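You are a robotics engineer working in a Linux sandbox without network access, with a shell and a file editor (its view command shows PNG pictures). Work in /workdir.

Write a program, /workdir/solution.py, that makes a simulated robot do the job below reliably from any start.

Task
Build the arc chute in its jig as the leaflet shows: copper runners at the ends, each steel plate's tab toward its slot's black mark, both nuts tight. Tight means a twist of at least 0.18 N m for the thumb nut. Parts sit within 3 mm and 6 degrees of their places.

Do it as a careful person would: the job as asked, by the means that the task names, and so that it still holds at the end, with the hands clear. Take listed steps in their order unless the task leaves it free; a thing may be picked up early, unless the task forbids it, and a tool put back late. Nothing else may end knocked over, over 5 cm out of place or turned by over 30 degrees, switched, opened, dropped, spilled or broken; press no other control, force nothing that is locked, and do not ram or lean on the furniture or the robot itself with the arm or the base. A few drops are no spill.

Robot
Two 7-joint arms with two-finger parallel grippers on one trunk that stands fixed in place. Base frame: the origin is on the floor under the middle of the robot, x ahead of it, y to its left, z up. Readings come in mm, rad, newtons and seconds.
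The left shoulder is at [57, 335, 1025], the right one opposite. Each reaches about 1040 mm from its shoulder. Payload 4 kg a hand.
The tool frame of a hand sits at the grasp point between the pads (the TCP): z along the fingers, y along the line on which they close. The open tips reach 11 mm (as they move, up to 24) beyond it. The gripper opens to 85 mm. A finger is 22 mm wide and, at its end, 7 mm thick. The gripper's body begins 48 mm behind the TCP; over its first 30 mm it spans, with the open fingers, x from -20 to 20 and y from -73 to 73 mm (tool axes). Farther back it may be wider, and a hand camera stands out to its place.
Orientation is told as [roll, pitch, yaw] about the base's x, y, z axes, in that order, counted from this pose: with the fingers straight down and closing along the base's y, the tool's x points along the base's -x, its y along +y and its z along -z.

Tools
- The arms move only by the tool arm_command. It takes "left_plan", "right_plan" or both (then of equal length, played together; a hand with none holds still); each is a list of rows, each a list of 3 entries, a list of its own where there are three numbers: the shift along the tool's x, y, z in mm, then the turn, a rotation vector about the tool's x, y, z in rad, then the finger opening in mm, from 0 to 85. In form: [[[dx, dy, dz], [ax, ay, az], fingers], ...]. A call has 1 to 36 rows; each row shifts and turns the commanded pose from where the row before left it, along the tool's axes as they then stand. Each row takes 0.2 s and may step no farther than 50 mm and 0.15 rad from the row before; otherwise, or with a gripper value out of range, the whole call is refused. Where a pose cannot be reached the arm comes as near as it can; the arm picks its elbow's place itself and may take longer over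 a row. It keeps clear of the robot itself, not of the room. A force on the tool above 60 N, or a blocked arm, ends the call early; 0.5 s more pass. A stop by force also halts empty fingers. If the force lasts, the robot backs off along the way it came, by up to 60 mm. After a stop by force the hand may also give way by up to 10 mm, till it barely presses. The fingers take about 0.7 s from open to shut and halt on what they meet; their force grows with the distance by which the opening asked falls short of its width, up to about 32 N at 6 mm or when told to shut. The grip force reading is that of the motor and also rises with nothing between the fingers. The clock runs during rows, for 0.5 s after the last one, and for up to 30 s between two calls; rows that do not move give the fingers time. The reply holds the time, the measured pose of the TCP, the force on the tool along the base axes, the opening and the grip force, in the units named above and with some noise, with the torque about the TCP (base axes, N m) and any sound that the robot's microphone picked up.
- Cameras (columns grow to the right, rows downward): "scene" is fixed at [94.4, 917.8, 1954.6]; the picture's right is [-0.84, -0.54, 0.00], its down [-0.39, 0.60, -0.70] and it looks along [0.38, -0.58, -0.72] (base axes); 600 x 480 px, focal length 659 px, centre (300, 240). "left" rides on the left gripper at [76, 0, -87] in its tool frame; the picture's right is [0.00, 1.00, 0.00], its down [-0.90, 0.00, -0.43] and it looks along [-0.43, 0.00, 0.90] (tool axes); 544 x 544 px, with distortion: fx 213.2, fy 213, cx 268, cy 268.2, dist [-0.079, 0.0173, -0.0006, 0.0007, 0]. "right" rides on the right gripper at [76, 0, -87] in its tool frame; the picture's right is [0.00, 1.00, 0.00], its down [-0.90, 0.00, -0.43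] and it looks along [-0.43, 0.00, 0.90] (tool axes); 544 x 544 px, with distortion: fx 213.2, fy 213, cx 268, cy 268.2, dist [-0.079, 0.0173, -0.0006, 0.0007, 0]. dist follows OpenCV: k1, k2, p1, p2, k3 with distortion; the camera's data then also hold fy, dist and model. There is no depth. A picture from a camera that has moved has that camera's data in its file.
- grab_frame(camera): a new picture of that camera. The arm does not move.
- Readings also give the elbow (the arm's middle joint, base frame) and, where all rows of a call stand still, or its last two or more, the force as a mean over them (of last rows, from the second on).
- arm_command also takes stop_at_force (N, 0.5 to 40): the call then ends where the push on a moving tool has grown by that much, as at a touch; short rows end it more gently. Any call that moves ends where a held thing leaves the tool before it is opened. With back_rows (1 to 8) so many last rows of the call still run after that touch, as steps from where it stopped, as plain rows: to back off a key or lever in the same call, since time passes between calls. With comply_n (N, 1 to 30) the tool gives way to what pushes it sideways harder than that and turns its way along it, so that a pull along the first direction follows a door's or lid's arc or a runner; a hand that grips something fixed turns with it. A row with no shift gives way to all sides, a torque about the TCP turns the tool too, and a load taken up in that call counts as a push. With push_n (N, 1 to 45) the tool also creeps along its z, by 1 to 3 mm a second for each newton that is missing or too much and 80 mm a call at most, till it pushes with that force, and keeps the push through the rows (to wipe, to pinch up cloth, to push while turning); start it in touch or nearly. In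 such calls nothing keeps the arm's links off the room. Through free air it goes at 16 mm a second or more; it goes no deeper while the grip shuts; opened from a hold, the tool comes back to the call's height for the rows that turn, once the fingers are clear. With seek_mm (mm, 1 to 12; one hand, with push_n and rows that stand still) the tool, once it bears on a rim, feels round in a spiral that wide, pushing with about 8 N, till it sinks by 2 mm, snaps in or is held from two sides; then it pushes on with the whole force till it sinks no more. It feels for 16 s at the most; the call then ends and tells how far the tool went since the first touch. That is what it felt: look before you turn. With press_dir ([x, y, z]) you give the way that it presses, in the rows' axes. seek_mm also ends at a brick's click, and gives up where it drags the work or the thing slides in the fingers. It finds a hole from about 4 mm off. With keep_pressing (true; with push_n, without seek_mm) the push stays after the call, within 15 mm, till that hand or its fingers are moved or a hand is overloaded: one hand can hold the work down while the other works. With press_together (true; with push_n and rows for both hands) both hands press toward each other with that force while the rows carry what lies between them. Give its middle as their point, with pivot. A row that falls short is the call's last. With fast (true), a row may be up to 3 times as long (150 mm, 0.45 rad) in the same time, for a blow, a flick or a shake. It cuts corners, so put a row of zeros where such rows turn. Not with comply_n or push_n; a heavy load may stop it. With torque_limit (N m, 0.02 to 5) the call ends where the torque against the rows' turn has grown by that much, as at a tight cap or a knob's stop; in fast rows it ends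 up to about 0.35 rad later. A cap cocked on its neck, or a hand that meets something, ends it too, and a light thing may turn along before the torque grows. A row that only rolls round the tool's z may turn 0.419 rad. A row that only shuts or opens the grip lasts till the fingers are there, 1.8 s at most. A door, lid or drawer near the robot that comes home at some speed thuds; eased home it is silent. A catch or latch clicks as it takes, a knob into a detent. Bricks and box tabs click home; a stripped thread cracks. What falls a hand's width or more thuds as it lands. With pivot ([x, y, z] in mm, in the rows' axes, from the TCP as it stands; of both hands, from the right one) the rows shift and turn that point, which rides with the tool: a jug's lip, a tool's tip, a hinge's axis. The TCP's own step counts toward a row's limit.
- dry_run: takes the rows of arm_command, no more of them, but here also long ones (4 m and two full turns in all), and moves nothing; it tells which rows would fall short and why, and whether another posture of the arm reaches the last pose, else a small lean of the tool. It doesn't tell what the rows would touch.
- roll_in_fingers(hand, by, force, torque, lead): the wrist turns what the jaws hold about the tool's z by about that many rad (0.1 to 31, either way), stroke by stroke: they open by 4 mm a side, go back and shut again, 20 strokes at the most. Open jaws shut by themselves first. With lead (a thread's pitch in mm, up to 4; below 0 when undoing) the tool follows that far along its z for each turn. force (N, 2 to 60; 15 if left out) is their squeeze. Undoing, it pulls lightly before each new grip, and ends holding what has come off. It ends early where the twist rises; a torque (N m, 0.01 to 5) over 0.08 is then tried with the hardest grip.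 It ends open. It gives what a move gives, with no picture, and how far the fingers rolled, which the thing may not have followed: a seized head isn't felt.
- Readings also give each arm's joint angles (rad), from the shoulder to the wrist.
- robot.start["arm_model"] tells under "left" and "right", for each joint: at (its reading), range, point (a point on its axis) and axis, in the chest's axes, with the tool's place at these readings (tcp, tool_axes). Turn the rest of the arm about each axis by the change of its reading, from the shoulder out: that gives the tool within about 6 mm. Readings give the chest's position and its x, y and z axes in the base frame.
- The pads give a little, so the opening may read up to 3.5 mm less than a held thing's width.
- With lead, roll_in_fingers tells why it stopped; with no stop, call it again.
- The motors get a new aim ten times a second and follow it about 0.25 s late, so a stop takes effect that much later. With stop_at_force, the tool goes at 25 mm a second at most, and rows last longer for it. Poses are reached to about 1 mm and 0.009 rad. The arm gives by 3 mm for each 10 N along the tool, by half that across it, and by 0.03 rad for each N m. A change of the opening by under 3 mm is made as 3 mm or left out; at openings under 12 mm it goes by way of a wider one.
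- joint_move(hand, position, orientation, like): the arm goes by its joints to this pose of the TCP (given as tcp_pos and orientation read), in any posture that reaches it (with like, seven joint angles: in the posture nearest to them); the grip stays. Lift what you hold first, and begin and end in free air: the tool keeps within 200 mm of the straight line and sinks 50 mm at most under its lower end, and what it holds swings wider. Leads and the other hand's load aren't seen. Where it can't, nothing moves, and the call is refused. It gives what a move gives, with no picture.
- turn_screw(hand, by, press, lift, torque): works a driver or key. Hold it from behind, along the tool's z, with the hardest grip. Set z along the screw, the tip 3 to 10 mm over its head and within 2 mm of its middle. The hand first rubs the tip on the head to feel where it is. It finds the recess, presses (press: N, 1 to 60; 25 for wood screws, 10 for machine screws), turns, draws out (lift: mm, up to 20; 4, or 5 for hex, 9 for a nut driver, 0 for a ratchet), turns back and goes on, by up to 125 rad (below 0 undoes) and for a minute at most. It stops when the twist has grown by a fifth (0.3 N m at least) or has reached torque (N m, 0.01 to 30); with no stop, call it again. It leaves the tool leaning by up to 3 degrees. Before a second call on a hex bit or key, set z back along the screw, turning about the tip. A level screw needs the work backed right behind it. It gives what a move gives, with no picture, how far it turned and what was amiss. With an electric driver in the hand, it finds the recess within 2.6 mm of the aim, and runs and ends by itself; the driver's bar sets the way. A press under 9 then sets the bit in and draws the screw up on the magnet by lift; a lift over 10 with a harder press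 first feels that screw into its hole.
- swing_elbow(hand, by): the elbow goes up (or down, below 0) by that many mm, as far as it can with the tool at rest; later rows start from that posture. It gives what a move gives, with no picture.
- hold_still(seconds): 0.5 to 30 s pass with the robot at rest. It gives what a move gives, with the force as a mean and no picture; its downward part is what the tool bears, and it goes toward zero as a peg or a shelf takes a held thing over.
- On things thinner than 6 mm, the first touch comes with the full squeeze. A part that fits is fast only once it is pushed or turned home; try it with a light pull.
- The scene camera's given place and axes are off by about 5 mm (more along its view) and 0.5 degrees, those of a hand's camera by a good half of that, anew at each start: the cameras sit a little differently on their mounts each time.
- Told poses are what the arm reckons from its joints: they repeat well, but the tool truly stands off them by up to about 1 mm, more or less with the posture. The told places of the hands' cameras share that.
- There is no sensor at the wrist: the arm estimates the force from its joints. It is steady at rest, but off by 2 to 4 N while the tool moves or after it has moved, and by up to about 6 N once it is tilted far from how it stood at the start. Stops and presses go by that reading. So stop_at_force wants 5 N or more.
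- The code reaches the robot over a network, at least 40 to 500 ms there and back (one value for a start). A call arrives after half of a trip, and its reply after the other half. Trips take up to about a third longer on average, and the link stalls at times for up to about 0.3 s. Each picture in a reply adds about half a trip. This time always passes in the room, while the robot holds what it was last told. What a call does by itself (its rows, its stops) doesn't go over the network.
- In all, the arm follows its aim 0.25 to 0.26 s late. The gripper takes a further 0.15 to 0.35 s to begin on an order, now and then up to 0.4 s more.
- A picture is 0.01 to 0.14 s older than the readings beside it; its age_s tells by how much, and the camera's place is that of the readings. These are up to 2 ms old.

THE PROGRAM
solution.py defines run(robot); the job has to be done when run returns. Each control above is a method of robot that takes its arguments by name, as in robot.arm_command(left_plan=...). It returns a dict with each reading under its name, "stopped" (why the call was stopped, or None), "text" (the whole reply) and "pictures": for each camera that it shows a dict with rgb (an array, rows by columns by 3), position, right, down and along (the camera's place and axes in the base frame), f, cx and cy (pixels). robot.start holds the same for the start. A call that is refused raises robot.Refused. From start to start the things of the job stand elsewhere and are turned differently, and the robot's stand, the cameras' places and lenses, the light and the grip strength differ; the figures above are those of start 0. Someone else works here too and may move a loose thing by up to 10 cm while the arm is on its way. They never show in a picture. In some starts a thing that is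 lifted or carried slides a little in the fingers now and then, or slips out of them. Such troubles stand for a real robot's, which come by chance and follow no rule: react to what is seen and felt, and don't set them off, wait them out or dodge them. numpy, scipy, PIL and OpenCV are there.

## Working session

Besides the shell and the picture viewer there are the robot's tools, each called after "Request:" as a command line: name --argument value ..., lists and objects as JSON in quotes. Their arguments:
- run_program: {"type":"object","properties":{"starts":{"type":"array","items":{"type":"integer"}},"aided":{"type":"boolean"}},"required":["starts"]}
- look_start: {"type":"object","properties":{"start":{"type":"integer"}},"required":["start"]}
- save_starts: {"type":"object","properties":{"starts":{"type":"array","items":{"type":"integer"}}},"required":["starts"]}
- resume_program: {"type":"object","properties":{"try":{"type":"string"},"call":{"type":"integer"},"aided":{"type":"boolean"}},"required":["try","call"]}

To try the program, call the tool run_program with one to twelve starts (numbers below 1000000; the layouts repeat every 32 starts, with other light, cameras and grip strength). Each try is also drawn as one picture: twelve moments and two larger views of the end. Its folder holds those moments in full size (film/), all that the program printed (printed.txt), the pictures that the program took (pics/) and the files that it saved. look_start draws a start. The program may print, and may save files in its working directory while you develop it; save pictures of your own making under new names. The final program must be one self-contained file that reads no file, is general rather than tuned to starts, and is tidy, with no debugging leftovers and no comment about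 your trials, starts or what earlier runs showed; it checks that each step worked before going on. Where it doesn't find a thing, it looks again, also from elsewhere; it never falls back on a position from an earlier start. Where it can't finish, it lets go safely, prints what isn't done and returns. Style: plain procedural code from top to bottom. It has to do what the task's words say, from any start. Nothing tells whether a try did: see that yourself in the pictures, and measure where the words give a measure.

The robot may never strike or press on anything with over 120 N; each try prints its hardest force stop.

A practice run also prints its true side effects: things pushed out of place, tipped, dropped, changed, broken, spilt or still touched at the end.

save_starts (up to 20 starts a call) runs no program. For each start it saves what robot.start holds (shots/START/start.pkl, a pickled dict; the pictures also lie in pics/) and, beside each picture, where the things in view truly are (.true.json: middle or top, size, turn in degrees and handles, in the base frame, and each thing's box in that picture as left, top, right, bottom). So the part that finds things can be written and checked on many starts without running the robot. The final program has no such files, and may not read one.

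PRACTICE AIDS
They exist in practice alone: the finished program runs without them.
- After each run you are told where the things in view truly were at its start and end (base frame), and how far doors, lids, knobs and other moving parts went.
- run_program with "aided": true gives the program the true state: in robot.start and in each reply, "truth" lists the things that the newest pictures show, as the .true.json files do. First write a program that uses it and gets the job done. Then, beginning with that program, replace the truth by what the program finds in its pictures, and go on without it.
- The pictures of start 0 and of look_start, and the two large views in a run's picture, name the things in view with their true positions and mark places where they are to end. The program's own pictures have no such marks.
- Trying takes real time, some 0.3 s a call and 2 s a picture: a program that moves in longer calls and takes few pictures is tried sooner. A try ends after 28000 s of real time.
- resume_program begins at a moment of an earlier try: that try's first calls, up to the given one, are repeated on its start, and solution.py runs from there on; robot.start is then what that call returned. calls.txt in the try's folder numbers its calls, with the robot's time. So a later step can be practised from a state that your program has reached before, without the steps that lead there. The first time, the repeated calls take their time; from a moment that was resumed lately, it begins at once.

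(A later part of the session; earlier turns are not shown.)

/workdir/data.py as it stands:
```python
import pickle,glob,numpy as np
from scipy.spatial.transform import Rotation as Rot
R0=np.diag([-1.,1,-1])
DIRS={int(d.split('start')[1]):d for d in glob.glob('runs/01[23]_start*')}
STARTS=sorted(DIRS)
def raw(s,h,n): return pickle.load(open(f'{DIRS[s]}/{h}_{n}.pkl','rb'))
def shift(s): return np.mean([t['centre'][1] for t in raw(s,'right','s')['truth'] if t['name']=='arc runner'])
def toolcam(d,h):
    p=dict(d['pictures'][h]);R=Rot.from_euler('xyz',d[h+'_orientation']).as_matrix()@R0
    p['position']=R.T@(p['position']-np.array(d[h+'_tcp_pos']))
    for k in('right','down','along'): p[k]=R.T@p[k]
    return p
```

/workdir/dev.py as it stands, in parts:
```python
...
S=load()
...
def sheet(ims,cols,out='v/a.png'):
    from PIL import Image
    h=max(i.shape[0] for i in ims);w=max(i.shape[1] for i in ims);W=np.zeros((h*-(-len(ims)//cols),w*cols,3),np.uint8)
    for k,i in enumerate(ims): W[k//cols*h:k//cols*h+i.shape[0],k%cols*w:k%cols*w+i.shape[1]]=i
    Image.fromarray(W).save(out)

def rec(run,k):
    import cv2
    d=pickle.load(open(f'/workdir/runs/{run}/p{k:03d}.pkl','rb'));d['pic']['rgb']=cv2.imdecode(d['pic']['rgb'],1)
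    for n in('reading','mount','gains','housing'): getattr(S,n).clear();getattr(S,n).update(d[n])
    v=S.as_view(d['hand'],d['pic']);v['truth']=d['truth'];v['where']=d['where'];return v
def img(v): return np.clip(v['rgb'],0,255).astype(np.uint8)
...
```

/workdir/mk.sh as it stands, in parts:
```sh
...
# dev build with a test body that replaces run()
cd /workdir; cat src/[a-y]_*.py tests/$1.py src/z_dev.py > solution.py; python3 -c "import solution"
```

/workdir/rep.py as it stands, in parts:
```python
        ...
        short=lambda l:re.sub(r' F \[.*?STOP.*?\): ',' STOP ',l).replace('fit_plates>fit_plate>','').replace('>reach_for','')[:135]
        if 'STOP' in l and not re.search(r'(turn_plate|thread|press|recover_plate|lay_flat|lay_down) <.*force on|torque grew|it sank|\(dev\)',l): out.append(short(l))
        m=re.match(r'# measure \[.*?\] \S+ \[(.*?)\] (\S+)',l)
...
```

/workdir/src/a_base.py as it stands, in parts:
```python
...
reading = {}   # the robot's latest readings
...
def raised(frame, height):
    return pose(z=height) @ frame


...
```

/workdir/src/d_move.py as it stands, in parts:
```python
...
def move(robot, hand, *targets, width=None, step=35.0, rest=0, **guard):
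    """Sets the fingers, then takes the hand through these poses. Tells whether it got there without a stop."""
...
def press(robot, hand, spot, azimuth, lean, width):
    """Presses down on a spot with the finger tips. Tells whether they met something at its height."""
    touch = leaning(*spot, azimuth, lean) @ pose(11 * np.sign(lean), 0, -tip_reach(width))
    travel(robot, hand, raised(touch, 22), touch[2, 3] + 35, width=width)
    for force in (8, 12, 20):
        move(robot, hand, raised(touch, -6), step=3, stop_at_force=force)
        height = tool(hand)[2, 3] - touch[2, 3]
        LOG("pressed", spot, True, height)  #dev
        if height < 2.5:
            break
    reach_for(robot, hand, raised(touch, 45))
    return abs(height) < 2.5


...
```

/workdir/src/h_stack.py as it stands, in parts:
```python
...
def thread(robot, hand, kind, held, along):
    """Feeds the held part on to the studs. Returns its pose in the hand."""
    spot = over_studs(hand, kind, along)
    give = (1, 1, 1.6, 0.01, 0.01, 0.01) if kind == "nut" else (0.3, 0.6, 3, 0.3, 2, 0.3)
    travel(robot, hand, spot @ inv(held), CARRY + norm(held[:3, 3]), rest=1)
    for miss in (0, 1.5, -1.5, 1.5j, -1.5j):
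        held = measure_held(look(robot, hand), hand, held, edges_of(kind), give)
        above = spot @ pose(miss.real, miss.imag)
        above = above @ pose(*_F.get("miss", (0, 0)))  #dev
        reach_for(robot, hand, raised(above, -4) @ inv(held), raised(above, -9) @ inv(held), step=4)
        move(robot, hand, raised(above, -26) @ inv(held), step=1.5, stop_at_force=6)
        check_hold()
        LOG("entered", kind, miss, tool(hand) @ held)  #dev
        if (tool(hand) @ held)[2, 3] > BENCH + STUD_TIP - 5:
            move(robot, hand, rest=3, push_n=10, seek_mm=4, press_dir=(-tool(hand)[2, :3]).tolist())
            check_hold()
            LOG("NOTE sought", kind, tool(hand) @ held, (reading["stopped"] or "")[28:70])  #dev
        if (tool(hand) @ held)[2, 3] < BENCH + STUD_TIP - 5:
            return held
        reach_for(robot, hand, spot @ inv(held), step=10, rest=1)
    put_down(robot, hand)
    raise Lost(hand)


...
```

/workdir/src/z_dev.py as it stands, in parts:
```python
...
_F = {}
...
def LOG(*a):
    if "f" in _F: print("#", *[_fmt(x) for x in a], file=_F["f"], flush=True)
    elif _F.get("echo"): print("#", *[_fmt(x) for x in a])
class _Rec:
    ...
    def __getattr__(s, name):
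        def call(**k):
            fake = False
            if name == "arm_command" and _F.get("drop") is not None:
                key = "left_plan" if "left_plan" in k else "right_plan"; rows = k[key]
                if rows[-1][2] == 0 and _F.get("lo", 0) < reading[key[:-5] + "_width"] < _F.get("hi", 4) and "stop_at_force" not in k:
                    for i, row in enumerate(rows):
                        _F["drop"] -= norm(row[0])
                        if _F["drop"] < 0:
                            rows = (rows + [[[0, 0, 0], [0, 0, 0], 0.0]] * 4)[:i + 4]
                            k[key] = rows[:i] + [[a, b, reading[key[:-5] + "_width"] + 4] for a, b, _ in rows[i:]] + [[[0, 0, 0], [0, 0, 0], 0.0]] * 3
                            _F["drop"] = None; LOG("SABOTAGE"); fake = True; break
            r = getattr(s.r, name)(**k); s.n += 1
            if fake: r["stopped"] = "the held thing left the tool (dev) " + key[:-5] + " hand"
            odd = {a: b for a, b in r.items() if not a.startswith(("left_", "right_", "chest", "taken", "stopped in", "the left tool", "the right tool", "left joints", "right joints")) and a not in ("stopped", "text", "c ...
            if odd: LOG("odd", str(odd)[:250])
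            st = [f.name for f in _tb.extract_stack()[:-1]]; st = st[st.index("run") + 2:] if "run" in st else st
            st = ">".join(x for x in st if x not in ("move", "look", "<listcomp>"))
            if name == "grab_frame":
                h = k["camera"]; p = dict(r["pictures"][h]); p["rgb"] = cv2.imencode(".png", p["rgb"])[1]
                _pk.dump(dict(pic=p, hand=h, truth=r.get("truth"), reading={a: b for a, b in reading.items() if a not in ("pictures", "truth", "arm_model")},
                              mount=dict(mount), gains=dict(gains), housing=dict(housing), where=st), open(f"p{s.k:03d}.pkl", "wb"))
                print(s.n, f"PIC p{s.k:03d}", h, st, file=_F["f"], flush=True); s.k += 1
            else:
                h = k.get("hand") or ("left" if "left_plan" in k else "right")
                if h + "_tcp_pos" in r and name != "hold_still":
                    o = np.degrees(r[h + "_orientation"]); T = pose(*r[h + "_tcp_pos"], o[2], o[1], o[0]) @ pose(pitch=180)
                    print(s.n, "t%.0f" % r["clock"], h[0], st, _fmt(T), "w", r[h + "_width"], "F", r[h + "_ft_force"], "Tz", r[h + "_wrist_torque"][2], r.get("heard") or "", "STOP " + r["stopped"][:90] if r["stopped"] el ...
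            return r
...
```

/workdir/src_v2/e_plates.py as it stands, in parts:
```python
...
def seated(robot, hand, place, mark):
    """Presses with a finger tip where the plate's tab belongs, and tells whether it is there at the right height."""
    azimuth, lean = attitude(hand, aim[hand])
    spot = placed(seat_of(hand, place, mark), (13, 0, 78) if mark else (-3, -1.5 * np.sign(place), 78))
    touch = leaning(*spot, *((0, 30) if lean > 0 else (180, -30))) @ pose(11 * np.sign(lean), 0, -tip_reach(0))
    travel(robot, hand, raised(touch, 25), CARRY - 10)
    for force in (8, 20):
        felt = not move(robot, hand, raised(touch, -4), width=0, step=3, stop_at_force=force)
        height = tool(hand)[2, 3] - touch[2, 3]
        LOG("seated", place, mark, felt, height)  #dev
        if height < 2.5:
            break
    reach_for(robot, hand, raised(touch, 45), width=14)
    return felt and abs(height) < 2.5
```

```bash
cd /workdir; python3 rep.py 024 s
```

```text
== 024_start8 223 t626
   press 0.1 0.4 -0.1 -0.2! | strokes 10..9...8.7........76441 | grips 0.7 -0.1, -0.2 -0.2, 0.7 1.0, -0.0 0.1, 0.0 -0.2
   6 odd {'taken': ''}
   6 odd {'taken': ''}
   9 odd {'taken': ''}
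   11 odd {'taken': ''}
   13 odd {'taken': ''}
   15 odd {'taken': ''}
   17 odd {'taken': ''}
   19 odd {'taken': ''}
   21 odd {'taken': ''}
   23 odd {'taken': ''}
   23 NOTE miss [-2.19 -0.16]
   28 odd {'taken': ''}
   28 odd {'taken': ''}
   34 odd {'taken': ''}
   38 odd {'taken': ''}
   41 odd {'taken': ''}
   48 odd {'stopped in row 10 (left hand)': "the force on the tool changed by as much as was asked; the commanded pose now lies on the row's line, as far along as the tool got"}
   50 NOTE miss [2.09 -0.68]
   52 odd {'taken': ''}
   52 odd {'taken': ''}
   56 odd {'taken': ''}
   60 odd {'taken': ''}
   63 odd {'taken': ''}
   65 odd {'stopped in row 10 (right hand)': "the force on the tool changed by as much as was asked; the commanded pose now lies on the row's line, as far along as the tool got"}
   66 t174 r stack>stack>thread <724.8 -5.1 892.7 | 90.0 -34.4 179.6> w 52.1 STOP the force on the tool changed by as much as was asked; t
   66 odd {'the right tool went since the first touch': [-0.6, -3.8, -35.3], 'stopped in row 3 (right hand)': 'it sank and bears again, or is held from two sides; the commanded pose is now the measured one'}
   67 t180 r stack>stack>thread <724.2 -8.9 857.4 | 90.0 -33.1 179.6> w 52.1 STOP it sank and bears again, or is held from two sides; the 
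   67 NOTE sought filter <724.2 -1.4 831.5 | 89.8 1.1 -0.2> stopped in row 3 (right hand): it sank and bears again, or is held from two sides; the commanded pose is now the measured one stopped in row 3 (right hand): it sank and bears
   71 odd {'stopped in row 10 (right hand)': "the force on the tool changed by as much as was asked; the commanded pose now lies on the row's line, as far along as the tool got"}
   73 NOTE miss [1.36 1.73]
   78 odd {'taken': ''}
   78 odd {'taken': ''}
   82 odd {'taken': ''}
   86 odd {'taken': ''}
   89 odd {'taken': ''}
   91 odd {'stopped in row 8 (left hand)': "the force on the tool changed by as much as was asked; the commanded pose now lies on the row's line, as far along as the tool got"}
   92 t235 l stack>stack>thread <727.5 6.8 890.4 | -90.0 -35.0 -179.9> w 56.1 STOP the force on the tool changed by as much as was asked; 
   92 odd {'the left tool went since the first touch': [-1.7, 1.5, -27.0], 'stopped in row 3 (left hand)': 'it sank and bears again, or is held from two sides; the commanded pose is now the measured one'}
   93 t240 l stack>stack>thread <725.9 8.4 863.1 | -89.9 -34.5 179.9> w 56.1 STOP it sank and bears again, or is held from two sides; the 
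   93 NOTE sought grille <726.0 0.6 840.4 | -89.9 0.3 -0.0> stopped in row 3 (left hand): it sank and bears again, or is held from two sides; the commanded pose is now the measured one stopped in row 3 (left hand): it sank and bears a
   97 odd {'stopped in row 10 (left hand)': "the force on the tool changed by as much as was asked; the commanded pose now lies on the row's line, as far along as the tool got"}
   99 NOTE miss [2.08 -0.70]
   101 odd {'taken': ''}
   101 odd {'taken': ''}
   105 odd {'taken': ''}
   109 odd {'taken': ''}
   112 odd {'taken': ''}
   114 odd {'stopped in row 9 (left hand)': "the force on the tool changed by as much as was asked; the commanded pose now lies on the row's line, as far along as the tool got"}
   115 odd {'the left tool went since the first touch': [-3.4, 2.0, -9.2], 'stopped in row 3 (left hand)': 'it sank and bears again, or is held from two sides; the commanded pose is now the measured one'}
   116 t297 l start_nut>start_nut>thread <716.0 86.6 884.6 | -20.8 -35.9 179.6> w 26.1 STOP it sank and bears again, or is held from two s
   116 NOTE sought nut <724.6 83.2 857.5 | -20.8 -0.7 -0.2> stopped in row 3 (left hand): it sank and bears again, or is held from two sides; the commanded pose is now the measured one stopped in row 3 (left hand): it sank and bears ag
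   118 odd {'taken': ''}
   118 NOTE miss [-0.83 2.04]
   121 odd {'taken': ''}
   121 odd {'taken': ''}
   125 odd {'taken': ''}
   129 odd {'taken': ''}
   132 odd {'taken': ''}
   137 odd {'taken': ''}
   144 odd {'stopped in row 14 (left hand)': 'the torque grew by the amount asked; the commanded pose is now the measured one'}
   147 odd {'stopped in row 16 (left hand)': 'the torque grew by the amount asked; the commanded pose is now the measured one'}
   153 odd {'stopped in row 14 (left hand)': 'the torque grew by the amount asked; the commanded pose is now the measured one'}
   165 odd {'stopped in row 12 (left hand)': 'the torque grew by the amount asked; the commanded pose is now the measured one'}
   171 odd {'stopped in row 12 (left hand)': 'the torque grew by the amount asked; the commanded pose is now the measured one'}
   195 odd {'stopped in row 16 (left hand)': 'the torque grew by the amount asked; the commanded pose is now the measured one'}
   198 odd {'stopped in row 12 (left hand)': 'the torque grew by the amount asked; the commanded pose is now the measured one'}
   201 odd {'stopped in row 10 (left hand)': 'the torque grew by the amount asked; the commanded pose is now the measured one'}
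   204 odd {'stopped in row 7 (left hand)': 'the torque grew by the amount asked; the commanded pose is now the measured one'}
   207 odd {'stopped in row 8 (left hand)': 'the torque grew by the amount asked; the commanded pose is now the measured one'}
   210 odd {'stopped in row 3 (left hand)': 'the torque grew by the amount asked; the commanded pose is now the measured one'}
   220 UNFINISHED a nut is not tight on the grille
== 024_start26 95 t256
   press 0.2! | strokes  | grips 0.2 0.6
   6 odd {'taken': ''}
   6 odd {'taken': ''}
   9 odd {'taken': ''}
   11 odd {'taken': ''}
   13 odd {'taken': ''}
   15 odd {'taken': ''}
   18 odd {'taken': ''}
   20 odd {'taken': ''}
   22 odd {'taken': ''}
   24 odd {'taken': ''}
   24 NOTE miss [-2.19 -0.16]
   27 odd {'taken': ''}
   27 odd {'taken': ''}
   33 odd {'taken': ''}
   37 odd {'taken': ''}
   40 odd {'taken': ''}
   42 odd {'stopped in row 7 (left hand)': "the force on the tool changed by as much as was asked; the commanded pose now lies on the row's line, as far along as the tool got"}
   43 t112 l stack>stack>thread <726.0 10.7 909.9 | -90.0 -35.0 179.6> w 56.2 STOP the force on the tool changed by as much as was asked; 
   43 odd {'the left tool went since the first touch': [-0.3, -2.9, -73.5], 'stopped in row 3 (left hand)': 'it sank and bears again, or is held from two sides; the commanded pose is now the measured one'}
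   44 t122 l stack>stack>thread <725.4 8.0 836.3 | -90.3 -30.9 179.9> w 56.2 STOP it sank and bears again, or is held from two sides; the 
   44 NOTE sought hood <725.4 3.0 793.2 | -90.1 4.0 0.0> stopped in row 3 (left hand): it sank and bears again, or is held from two sides; the commanded pose is now the measured one stopped in row 3 (left hand): it sank and bears agai
   53 odd {'taken': ''}
   53 odd {'taken': ''}
   57 odd {'taken': ''}
   57 odd {'taken': ''}
   61 odd {'taken': ''}
   61 odd {'taken': ''}
   65 odd {'taken': ''}
   65 odd {'taken': ''}
   71 odd {'taken': ''}
   71 odd {'taken': ''}
   75 odd {'taken': ''}
   75 odd {'taken': ''}
   79 odd {'taken': ''}
   79 odd {'taken': ''}
   83 odd {'taken': ''}
   83 odd {'taken': ''}
   87 odd {'taken': ''}
   87 odd {'taken': ''}
   91 odd {'taken': ''}
   91 odd {'taken': ''}
   91 UNFINISHED the hood could not be found or picked up
```

```bash
cd /workdir; python3 - <<'E'
def sub(f,a,b):
    s=open(f).read(); assert s.count(a)==1,(f,a); open(f,'w').write(s.replace(a,b))
sub('src/d_move.py','felt = not move(robot, hand, raised(touch, -6)','move(robot, hand, raised(touch, -6)')
sub('src/d_move.py','LOG("pressed", spot, felt, height)','LOG("pressed", spot, True, height)')
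sub('src/d_move.py','return felt and abs','return abs')
sub('src/z_dev.py','"chest", "left joints"','"chest", "taken", "stopped in", "the left tool", "the right tool", "left joints"')
sub('src/h_stack.py',''', reading["stopped"], reading["text"].split("\\n")[-1])''',''', (reading["stopped"] or "")[28:70])''')
sub('rep.py','(turn_plate|start_nut>thread|press','(turn_plate|thread|press')
sub('rep.py','torque grew|','torque grew|it sank|')
E
cat > tests/sab.py <<'E'
_fit = fit_plate
_rng = []
def fit_plate(robot, hand, plate, place, mark):
    if not _rng: _rng.append(np.random.default_rng(int(robot.start["pictures"]["scene"]["rgb"].sum()) + SEED))
    r = _rng[0]
    _F["drop"] = None if r.random() > CHANCE else r.uniform(25, 130) if r.random() < 0.6 else r.uniform(100, 350)
    _fit(robot, hand, plate, place, mark)
    _F["drop"] = None
def stack(robot, kind): pass
def start_nut(robot, along): pass
def tighten(robot, hand): pass
SEED, CHANCE = 0, 0.45
E
./mk.sh sab
```

```text
(no output)
```

Request:
run_program --starts '[8,12]' --aided true

```text
start 8: the program ran to its end; ended at 2403 s after 957 calls; force stops 0; side effects: none; picture: runs/025_start8/film.png
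truly, at the start (base frame, mm): arc runner middle [750.0, 345.0, 784.0], turned -90.0 degrees; splitter plate middle [750.0, 323.0, 784.0], turned -90.0 degrees; splitter plate middle [750.0, 301.0, 784.0], turned -90.0 degrees; splitter plate middle [750.0, 281.0, 784.0], turned -90.0 degrees; splitter plate middle [750.0, 259.0, 784.0], turned -90.0 degrees; splitter plate middle [750.0, 237.0, 784.0], turned -90.0 degrees; splitter plate middle [750.0, 215.0, 784.0], turned -90.0 degrees; splitter plate middle [750.0, -213.0, 784.0], turned -90.0 degrees; splitter plate middle [750.0, -235.0, 784.0], turned -90.0 degrees; splitter plate middle [750.0, -257.0, 784.0], turned -90.0 degrees; splitter plate middle [750.0, -281.0, 784.0], turned -90.0 degrees; splitter plate middle [750.0, -301.0, 784.0], turned -90.0 degrees; splitter plate middle [750.0, -325.0, 784.0], turned -90.0 degrees; arc runner middle [750.0, -345.0, 784.0], turned -90.0 degrees; chute hood middle [651.0, 320.0, 759.0], turned -72.0 degrees; flame filter middle [608.0, -430.0, 744.0], turned -52.0 degrees
truly, at the end (base frame, mm): arc runner middle [726.0, 65.0, 791.0], turned -90.0 degrees; splitter plate middle [726.0, -45.0, 791.0], turned 90.0 degrees; splitter plate middle [726.0, -25.0, 791.0], turned 90.0 degrees; splitter plate middle [725.0, -6.0, 791.0], turned 90.0 degrees; splitter plate middle [726.0, 14.0, 791.0], turned 90.0 degrees; splitter plate middle [725.0, 34.0, 791.0], turned 90.0 degrees; splitter plate middle [725.0, 54.0, 791.0], turned 90.0 degrees; splitter plate middle [725.0, -55.0, 791.0], turned -90.0 degrees; splitter plate middle [726.0, -36.0, 791.0], turned -90.0 degrees; splitter plate middle [725.0, -15.0, 791.0], turned -90.0 degrees; splitter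 plate middle [725.0, 5.0, 791.0], turned -90.0 degrees; splitter plate middle [725.0, 25.0, 791.0], turned -90.0 degrees; splitter plate middle [725.0, 45.0, 791.0], turned -90.0 degrees; arc runner middle [725.0, -66.0, 791.0], turned -90.0 degrees; chute hood middle [653.0, 321.0, 759.0], turned -73.0 degrees; flame filter middle [608.0, -430.0, 744.0], turned -52.0 degrees
The arc chute is built and both nuts are tight.

start 12: the program ran to its end; ended at 733 s after 291 calls; force stops 0; side effects: none; picture: runs/025_start12/film.png
truly, at the start (base frame, mm): arc runner middle [750.0, 295.0, 784.0], turned -90.0 degrees; splitter plate middle [750.0, 273.0, 784.0], turned -90.0 degrees; splitter plate middle [750.0, 251.0, 784.0], turned -90.0 degrees; splitter plate middle [750.0, 231.0, 784.0], turned -90.0 degrees; splitter plate middle [750.0, 209.0, 784.0], turned -90.0 degrees; splitter plate middle [750.0, 187.0, 784.0], turned -90.0 degrees; splitter plate middle [750.0, 165.0, 784.0], turned -90.0 degrees; splitter plate middle [750.0, -263.0, 784.0], turned -90.0 degrees; splitter plate middle [750.0, -285.0, 784.0], turned -90.0 degrees; splitter plate middle [750.0, -307.0, 784.0], turned -90.0 degrees; splitter plate middle [750.0, -331.0, 784.0], turned -90.0 degrees; splitter plate middle [750.0, -351.0, 784.0], turned -90.0 degrees; splitter plate middle [750.0, -375.0, 784.0], turned -90.0 degrees; arc runner middle [750.0, -395.0, 784.0], turned -90.0 degrees; chute hood middle [610.0, 221.0, 759.0], turned 84.0 degrees; flame filter middle [592.0, -328.0, 744.0], turned 134.0 degrees
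truly, at the end (base frame, mm): arc runner middle [665.0, 163.0, 741.0], turned 34.0 degrees; splitter plate middle [750.0, 273.0, 784.0], turned -90.0 degrees; splitter plate middle [750.0, 251.0, 784.0], turned -90.0 degrees; splitter plate middle [814.0, 203.0, 752.0], turned -137.0 degrees; splitter plate middle [750.0, 209.0, 784.0], turned -90.0 degrees; splitter plate middle [756.0, 188.0, 784.0], turned -90.0 degrees; splitter plate middle [764.0, 166.0, 784.0], turned -90.0 degrees; splitter plate middle [750.0, -263.0, 784.0], turned -90.0 degrees; splitter plate middle [750.0, -285.0, 784.0], turned -90.0 degrees; splitter plate middle [750.0, -307.0, 784.0], turned -90.0 degrees; splitter plate middle [750.0, -331.0, 784.0], turned -90.0 degrees; splitter plate middle [750.0, -351.0, 784.0], turned -90.0 degrees; splitter plate middle [750.0, -375.0, 784.0], turned -90.0 degrees; arc runner middle [725.0, -115.0, 791.0], turned -90.0 degrees; chute hood middle [610.0, 221.0, 759.0], turned 84.0 degrees; flame filter middle [592.0, -328.0, 744.0], turned 134.0 degrees
Stopped because a plate kept slipping from the fingers. Not done: runners and plates, hood, filter, grille, nuts.
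```

```bash
cd /workdir; python3 rep.py 025 s | head -70
```

```text
== 025_start8 957 t2403
   press -1.6 -0.6 -1.1 -0.8 -0.5 -0.7 -0.7 -2.0 -1.9 -0.5 -0.6 -0.7 -2.0 -0.2 | strokes  | grips 
   66 SABOTAGE
   67 LOST <671.6 214.5 883.1 | -0.0 -30.1 -179.8>
   87 found <693.0 210.3 764.4 | -161.2 -82.5 169.2> 1.21
   87 pickup 53.52 [left <693.3 209.7 792.6 | 8.0 -4.0 -178.6> 9.00 1 [14 0 36] 2]
   98 LOST <585.4 133.0 856.9 | 8.0 -0.1 -160.2>
   116 found <587.2 124.1 741.6 | -81.3 1.0 88.9> 1.82
   116 pickup 23.04 [left <599.4 125.6 760.0 | -171.3 -4.0 179.0> 58 0 [0 0 28] 44]
   135 # stand [0.75 -0.00 2.37]
   154 SABOTAGE
   155 LOST <642.5 232.0 882.3 | -7.6 -30.1 179.8>
   178 found <601.7 233.0 762.4 | 155.9 -89.3 -156.2> 1.21
   178 pickup 48.63 [left <587.7 233.1 776.2 | -0.4 -4.0 179.7> 16 1 [0 0 52] 2]
   191 LOST <579.0 126.7 845.8 | -0.2 0.0 -160.1>
   210 found <592.4 113.6 741.7 | -89.0 -1.0 89.5> 1.79
   210 pickup 24.52 [right <602.0 114.1 760.5 | -178.9 4.0 -179.0> 58 0 [0 0 28] 44]
   306 SABOTAGE
   307 LOST <640.4 301.7 882.7 | -15.2 -29.6 -179.8>
   327 found <600.7 306.2 742.1 | 16.0 -4.7 -88.1> 1.57
   327 pickup 61.36 [left <586.8 293.4 755.2 | 16.2 4.0 -178.1> 76 2 [-18 0 31] 62]
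   333 LOST <591.4 295.2 766.1 | 16.3 2.9 -178.1>
   353 found <599.2 312.5 742.6 | 14.3 -2.5 -88.9> 1.76
   353 pickup 58.37 [left <582.9 299.8 755.1 | 14.2 -4.0 -178.9> 76 2 [-18 0 31] 62]
   359 LOST <588.0 295.9 766.2 | 14.2 -4.6 -179.9>
   379 found <598.9 317.2 742.6 | 15.1 -3.3 -89.5> 1.76
   379 pickup 58.09 [left <582.7 304.4 754.9 | 15.1 -4.0 -179.5> 76 2 [-18 0 31] 62]
   385 LOST <587.2 305.2 766.3 | 15.3 -4.7 -179.6>
   405 found <599.2 320.3 743.4 | 17.4 -2.4 -89.0> 1.72
   405 pickup 56.49 [left <585.3 307.3 754.5 | 17.5 4.0 -179.0> 76 2 [-18 0 31] 62]
   411 LOST <589.4 305.3 766.1 | 17.5 2.9 -179.1>
   431 found <599.4 321.3 742.5 | 17.0 -1.9 -90.4> 1.70
   431 pickup 56.57 [left <585.3 308.7 753.8 | 16.9 4.0 179.6> 76 2 [-18 0 31] 62]
   438 LOST <589.4 310.3 766.3 | 17.2 2.9 179.6>
   458 found <599.3 322.2 742.1 | 16.8 -1.3 -90.3> 1.69
   458 pickup 57.48 [left <585.1 309.6 753.5 | 16.8 4.0 179.7> 76 2 [-18 0 31] 62]
   470 LOST <574.1 134.3 829.1 | 16.8 0.3 -179.8>
   487 found <588.6 146.5 741.8 | 17.3 1.4 -88.5> 1.84
   487 pickup 22.79 [left <592.7 134.9 760.0 | 107.2 -4.0 -178.6> 58 0 [0 0 28] 44]
   536 SABOTAGE
   537 LOST <644.6 -146.4 882.2 | -0.1 -29.8 -179.8>
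   557 found <674.4 -201.5 740.6 | -65.4 -1.1 -89.3> 1.80
   557 pickup 23.14 [right <663.1 -206.3 759.1 | 24.6 -4.0 178.9> 58 0 [0 0 28] 44]
   590 SABOTAGE
   591 LOST <644.8 -192.5 882.6 | 0.4 -29.9 179.6>
   611 found <704.8 -278.5 762.7 | 82.4 48.8 75.9> 1.43
   611 pickup 50.46 [right <701.3 -296.7 783.4 | 8.3 -3.1 -140.2> 16 1 [-14 0 36] 2]
   622 LOST <572.4 -260.9 859.8 | 7.9 0.1 -160.2>
   639 found <581.6 -268.7 741.0 | 96.7 -0.4 87.9> 1.81
   639 pickup 21.64 [right <569.4 -270.3 759.0 | 6.7 -4.0 -179.6> 58 0 [0 0 28] 44]
   675 SABOTAGE
   676 LOST <644.7 -244.2 881.6 | 0.1 -30.3 179.7>
   696 found <761.0 -277.4 766.9 | 57.3 88.8 56.7> 1.17
   696 pickup 63.64 [right <756.9 -278.0 794.8 | 0.5 -4.0 -179.0> 9.00 1 [-14 0 36] 2]
   710 LOST <614.7 -275.3 872.5 | 0.2 0.0 -160.3>
   729 found <615.7 -279.7 741.4 | 91.9 2.9 89.1> 1.83
   729 pickup 23.49 [right <606.0 -279.1 760.2 | 1.7 4.0 177.1> 58 0 [0 0 28] 44]
   737 t1854 r fit_plate>recover_plate>grip <608.5 -275.8 766.2 | 2.0 3.6 177.6> w 0.0 STOP the held thing left the tool; the commanded po
   737 LOST <608.5 -275.8 766.2 | 2.0 3.6 177.6>
   757 found <620.3 -295.1 741.5 | 99.4 2.6 88.3> 1.84
   757 pickup 23.70 [right <608.1 -296.3 759.6 | 9.6 -4.0 177.4> 58 0 [0 0 28] 44]
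   765 LOST <609.6 -292.9 766.0 | 9.5 -4.4 177.6>
   785 found <624.5 -304.1 741.4 | 105.5 0.8 88.2> 1.84
   785 pickup 22.12 [right <612.6 -307.1 759.5 | 15.6 -4.0 179.2> 58 0 [0 0 28] 44]
   840 SABOTAGE
   841 LOST <643.9 -80.3 881.2 | 0.2 -30.0 180.0>
   861 found <696.9 -156.7 762.1 | 148.9 89.5 136.7> 1.20
   861 pickup 49.97 [right <708.6 -154.3 775.9 | 12.1 -4.0 -179.7> 16 1 [0 0 52] 2]
   874 LOST <631.5 -261.9 843.3 | 12.0 0.0 -160.1>
   893 found <620.7 -279.5 741.6 | 105.0 -1.9 90.8> 1.82
```

```bash
cd /workdir; python3 rep.py 025 | sed -n '/start12/,$p' | cut -c1-150; grep -A7 "# pickup.*\] \(44\|62\)\]" runs/025_start8/log.txt | grep -B1 -A2 touched | grep -v "^--" | sed -E 's/fit_plate>recover_plate//; s/Tz.*STOP.*\): the (force|held).*/\1/; s/Tz.*//; s/<([0-9. -]*)\|[^>]*>/\1/' | paste - - - - | cut -c1-230 | awk '{$1="";$2="";print}' | sed -E 's/[0-9]+ t[0-9]+ [lr]//g' | cut -c1-170
```

```text
== 025_start12 291 t733
   45 SABOTAGE
   46 LOST <642.0 151.3 869.6 | 0.1 -30.0 -179.8>
   66 found <685.6 193.3 741.2 | -10.4 1.9 87.7> 1.49
   66 pickup 57.07 [left <684.9 193.9 752.3 | -10.1 -4.0 177.7> 85 2 [0 0 39] 78]
   72 LOST <693.2 202.1 767.1 | -9.8 -5.0 178.6>
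   92 found <680.7 170.5 741.9 | -3.5 0.6 89.5> 1.50
   92 pickup 46.35 [left <681.5 180.1 762.1 | -93.6 4.0 179.4> 51.00 0 [0 0 28] 44]
   99 LOST <684.9 178.6 782.8 | -93.3 3.6 -178.7>
   119 found <680.7 170.5 740.9 | -3.4 -1.6 90.2> 1.38
   119 pickup 43.66 [left <680.7 180.1 761.1 | -93.3 4.0 -178.4> 51.00 0 [0 0 28] 44]
   126 LOST <679.6 179.5 779.9 | -93.2 3.9 -178.8>
   147 found <680.8 170.8 741.2 | -3.4 0.3 90.7> 1.40
   147 pickup 46.15 [left <681.5 180.3 761.3 | -93.4 4.0 179.7> 51.00 0 [0 0 28] 44]
   154 LOST <684.0 178.4 781.3 | -93.4 4.1 -178.5>
   174 found <680.8 171.0 741.0 | -3.8 1.5 88.6> 1.39
   174 pickup 50.69 [left <682.0 180.5 761.2 | -94.0 4.0 178.5> 51.00 0 [0 0 28] 44]
   181 LOST <684.6 178.6 781.8 | -93.9 3.6 -179.3>
   201 found <680.7 170.5 741.3 | -3.7 1.6 88.7> 1.38
   201 pickup 49.85 [left <681.9 180.0 761.4 | -93.8 4.0 178.4> 51.00 0 [0 0 28] 44]
   208 LOST <684.3 178.7 780.8 | -94.0 3.7 -179.6>
   229 found <680.7 170.8 741.0 | -4.0 1.6 88.9> 1.40
   229 pickup 50.22 [left <681.9 180.3 761.2 | -94.1 4.0 178.4> 51.00 0 [0 0 28] 44]
   235 LOST <682.6 181.1 767.0 | -93.7 3.8 178.6>
   256 found <663.3 173.1 740.5 | -5.4 -1.6 89.0> 1.40
   256 pickup 56.61 [left <662.6 173.3 750.9 | -5.4 -4.0 179.0> 85 2 [0 0 39] 78]
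   262 t658 l fit_plate>recover_plate>grip <669.1 180.1 767.4 | -5.4 -4.7 179.5> w 0.0 STOP the held thing left the tool; the commanded po
   262 LOST <669.1 180.1 767.4 | -5.4 -4.7 179.5>
   280 found <664.3 160.0 741.3 | 2.1 -0.1 90.5> 1.37
   280 pickup 56.79 [left <665.1 159.9 752.1 | 2.1 4.0 -179.5> 85 2 [0 0 39] 78]
   286 LOST <670.8 156.4 766.4 | 2.1 2.5 179.9>
   289 UNFINISHED a plate kept slipping from the fingers
  l fit_plates>fit_plate> 599.6 124.6 759.8 w 58.7 F [-0.3, -1.9, 3.2] # touched -0.0 -1.0 0.1  fit_plates>fit_plate>>grip 600.8 122.4 762.5 w 43.9 F [0.8, -3.2, 5.4]  fi
  r fit_plates>fit_plate> 603.3 113.5 760.0 w 58.1 F [3.7, -2.2, 4.7] # touched -1.2 -0.6 0.6  fit_plates>fit_plate>>grip 603.3 115.7 762.5 w 43.9 F [2.3, 1.5, 6.7]  fit_
  0.2 0.5 -0.3  fit_plates>fit_plate>>grip 591.4 295.2 766.1 w 0.0 F [-0.4, 4.0, 20.6] # LOST 591.4 295.2 766.1  fit_plates>fit_plate> 582.5 299.2 755.2 w 76.9 F [0.0, 1.
  -0.6 0.5 -0.1  fit_plates>fit_plate>>grip 588.0 295.9 766.2 w 0.0 F [-0.7, -3.5, 18.6] # LOST 588.0 295.9 766.2  fit_plates>fit_plate> 582.9 303.9 754.6 w 76.6 F [0.2, 
  -0.0 0.6 0.3  fit_plates>fit_plate>>grip 587.2 305.2 766.3 w 0.0 F [1.3, 2.3, 20.7] # LOST 587.2 305.2 766.3  fit_plates>fit_plate> 586.1 307.1 755.4 w 76.6 F [1.2, 1.3
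  0.6 0.5 -1.0  fit_plates>fit_plate>>grip 589.4 305.3 766.1 w 0.0 F [1.0, 0.1, 16.7] # LOST 589.4 305.3 766.1  fit_plates>fit_plate> 585.1 308.1 755.0 w 76.6 F [1.2, 0.6
  -0.4 0.5 -1.2  fit_plates>fit_plate>>grip 589.4 310.3 766.3 w 0.0 F [1.7, 2.0, 16.0]  fit_plates>fit_plate> 585.1 309.5 755.0 w 75.9 F [0.1, 0.9, 0.4] force # touched -
  l fit_plates>fit_plate>>grip 586.5 310.3 759.3 w 62.0 F [1.0, 2.8, 6.4]  fit_plates>fit_plate>>reach_for 585.0 310.2 816.7 w 61.7 F [1.3, 1.8, -3.1]  fit_plates>fit_pla
  l fit_plates>fit_plate>>grip 595.8 135.5 763.0 w 43.9 F [1.3, 1.7, 7.2]  fit_plates>fit_plate>>reach_for 593.5 134.6 819.5 w 43.9 F [1.7, 0.6, -1.8]  fit_plates>fit_pla
  r fit_plates>fit_plate>>grip 663.6 -204.2 762.5 w 43.9 F [1.1, 3.9, 12.4]  fit_plates>fit_plate>>reach_for 662.6 -206.3 819.1 w 43.9 F [1.0, 1.7, 1.1]  fit_plates>fit_p
  r fit_plates>fit_plate>>grip 570.1 -271.4 761.8 w 43.9 F [1.5, -1.6, 7.9]  fit_plates>fit_plate>>reach_for 568.9 -270.6 821.6 w 43.9 F [2.8, -1.0, 1.4]  fit_plates>fit_
  23.70 [right 608.1 -296.3 759.6 58 0 [0 0 28] 44]  fit_plates>fit_plate> 608.8 -296.5 760.7 w 58.4 F [2.6, 0.3, 3.0] force # touched 0.7 0.3 -1.0 # pickup 22.12 [right 
  r fit_plates>fit_plate> 611.9 -307.3 759.9 w 58.1 F [3.1, 0.9, 4.3] force # touched -0.7 0.0 -0.4  fit_plates>fit_plate>>grip 613.1 -306.1 762.2 w 43.9 F [3.4, 1.3, 4.5
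  r fit_plates>fit_plate> 611.6 -282.3 759.9 w 58.4 F [2.2, 0.5, 5.5] # touched 0.2 -0.2 0.5 # pickup 22.33 [right 605.8 -268.7 759.3 58 0 [0 0 28] 44]  fit_plates>fit_pl
  0.5 -0.6 -1.0  fit_plates>fit_plate>>grip 607.2 -269.3 763.0 w 43.9 F [3.8, -2.8, 5.3]  fit_plates>fit_plate>>reach_for 605.7 -268.9 822.9 w 43.9 F [5.3, 1.2, -0.8]
```

```bash
cd /workdir; sed -n '/^9[2-9] \|^# touched/p' runs/025_start12/log.txt | head -14 | cut -c1-190 | sed 's/fit_plates>fit_plate>//'; grep "^# find" runs/025_start12/log.txt | sed -n '15,20p'; cat > t2.py <<'E'
from dev import *
S._F['echo']=0
L=[l.split() for l in open('runs/025_start12/log.txt') if 'PIC' in l and 'search_plate' in l]
ks=[int(l[2][1:]) for l in L][6:12]
ims=[img(rec('025_start12',k))[100:450,90:450] for k in ks[:4]]
print([t for t in rec('025_start12',ks[0])['truth'] if t['name'] in('chute hood',)])
sheet(ims,4)
E
python3 - < t2.py | cut -c1-400
```

```text
# touched <-0.2 -0.8 -1.0 | -0.1 0.1 0.3>
92 t229 l fit_plate>recover_plate>search_plate>travel>reach_for <563.9 242.5 906.2 | -0.2 -39.9 -179.9> w 85.3 F [0.6, -0.2, 1.8] Tz 0.06  
93 PIC p026 left fit_plate>recover_plate>search_plate
94 t239 r fit_plate>recover_plate>park>travel>reach_for <470.1 -449.5 1079.4 | 0.2 -25.1 179.7> w 84.8 F [3.8, 1.2, 0.7] Tz -0.05  
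95 t246 l fit_plate>recover_plate>travel>reach_for <681.6 177.1 807.5 | -93.5 4.0 179.6> w 51.2 F [0.4, 0.1, 0.7] Tz 0.16  
96 t247 l fit_plate>recover_plate>reach_for <682.5 178.2 784.6 | -93.5 3.8 -179.2> w 51.7 F [-2.6, 0.4, 11.3] Tz 0.14  
97 t248 l fit_plate>recover_plate>reach_for <683.8 178.0 784.3 | -93.4 3.8 -179.0> w 52.1 F [-1.7, 1.4, 19.4] Tz 0.2  
98 t250 l fit_plate>recover_plate <684.5 178.9 784.0 | -93.2 3.5 -178.4> w 51.2 F [0.5, 0.0, 2.0] Tz 0.24  STOP stopped in row 5 (left hand): the force on the tool chang
# touched <-0.5 -2.9 -22.0 | -0.4 0.5 2.2>
99 t252 l fit_plate>recover_plate>grip <684.9 178.6 782.8 | -93.3 3.6 -178.7> w 0.0 F [1.0, 1.7, 0.9] Tz 0.31  
# touched <-0.7 -0.8 -19.2 | 0.3 0.2 0.5>
# touched <0.7 -2.6 -20.1 | 0.0 0.2 2.2>
# touched <-0.7 -2.8 -21.0 | -0.1 0.4 2.4>
# touched <-0.3 -1.1 -17.2 | 0.2 0.2 2.0>
# find filter <590.0 -327.5 740.0 | -45.0 0.0 0.0> 0.93
# find grille <617.5 -87.5 740.0 | 72.0 0.0 0.0> 0.85
# find nut <787.5 355.0 740.0 | 0.0 0.0 0.0> 1.00
# find leaflet <992.5 -70.0 740.0 | 9.0 0.0 0.0> 0.92
# find hood <610.0 220.0 740.0 | 84.0 0.0 0.0> 0.71
# find filter <590.0 -327.5 740.0 | -45.0 0.0 0.0> 0.93
[{'name': 'chute hood', 'centre': [610.0, 221.0, 759.0], 'size': [192.0, 56.0, 39.0], 'yaw': 84.0, 'tilt': 0, 'foot_top_z': [740.0, 779.0]}]
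```

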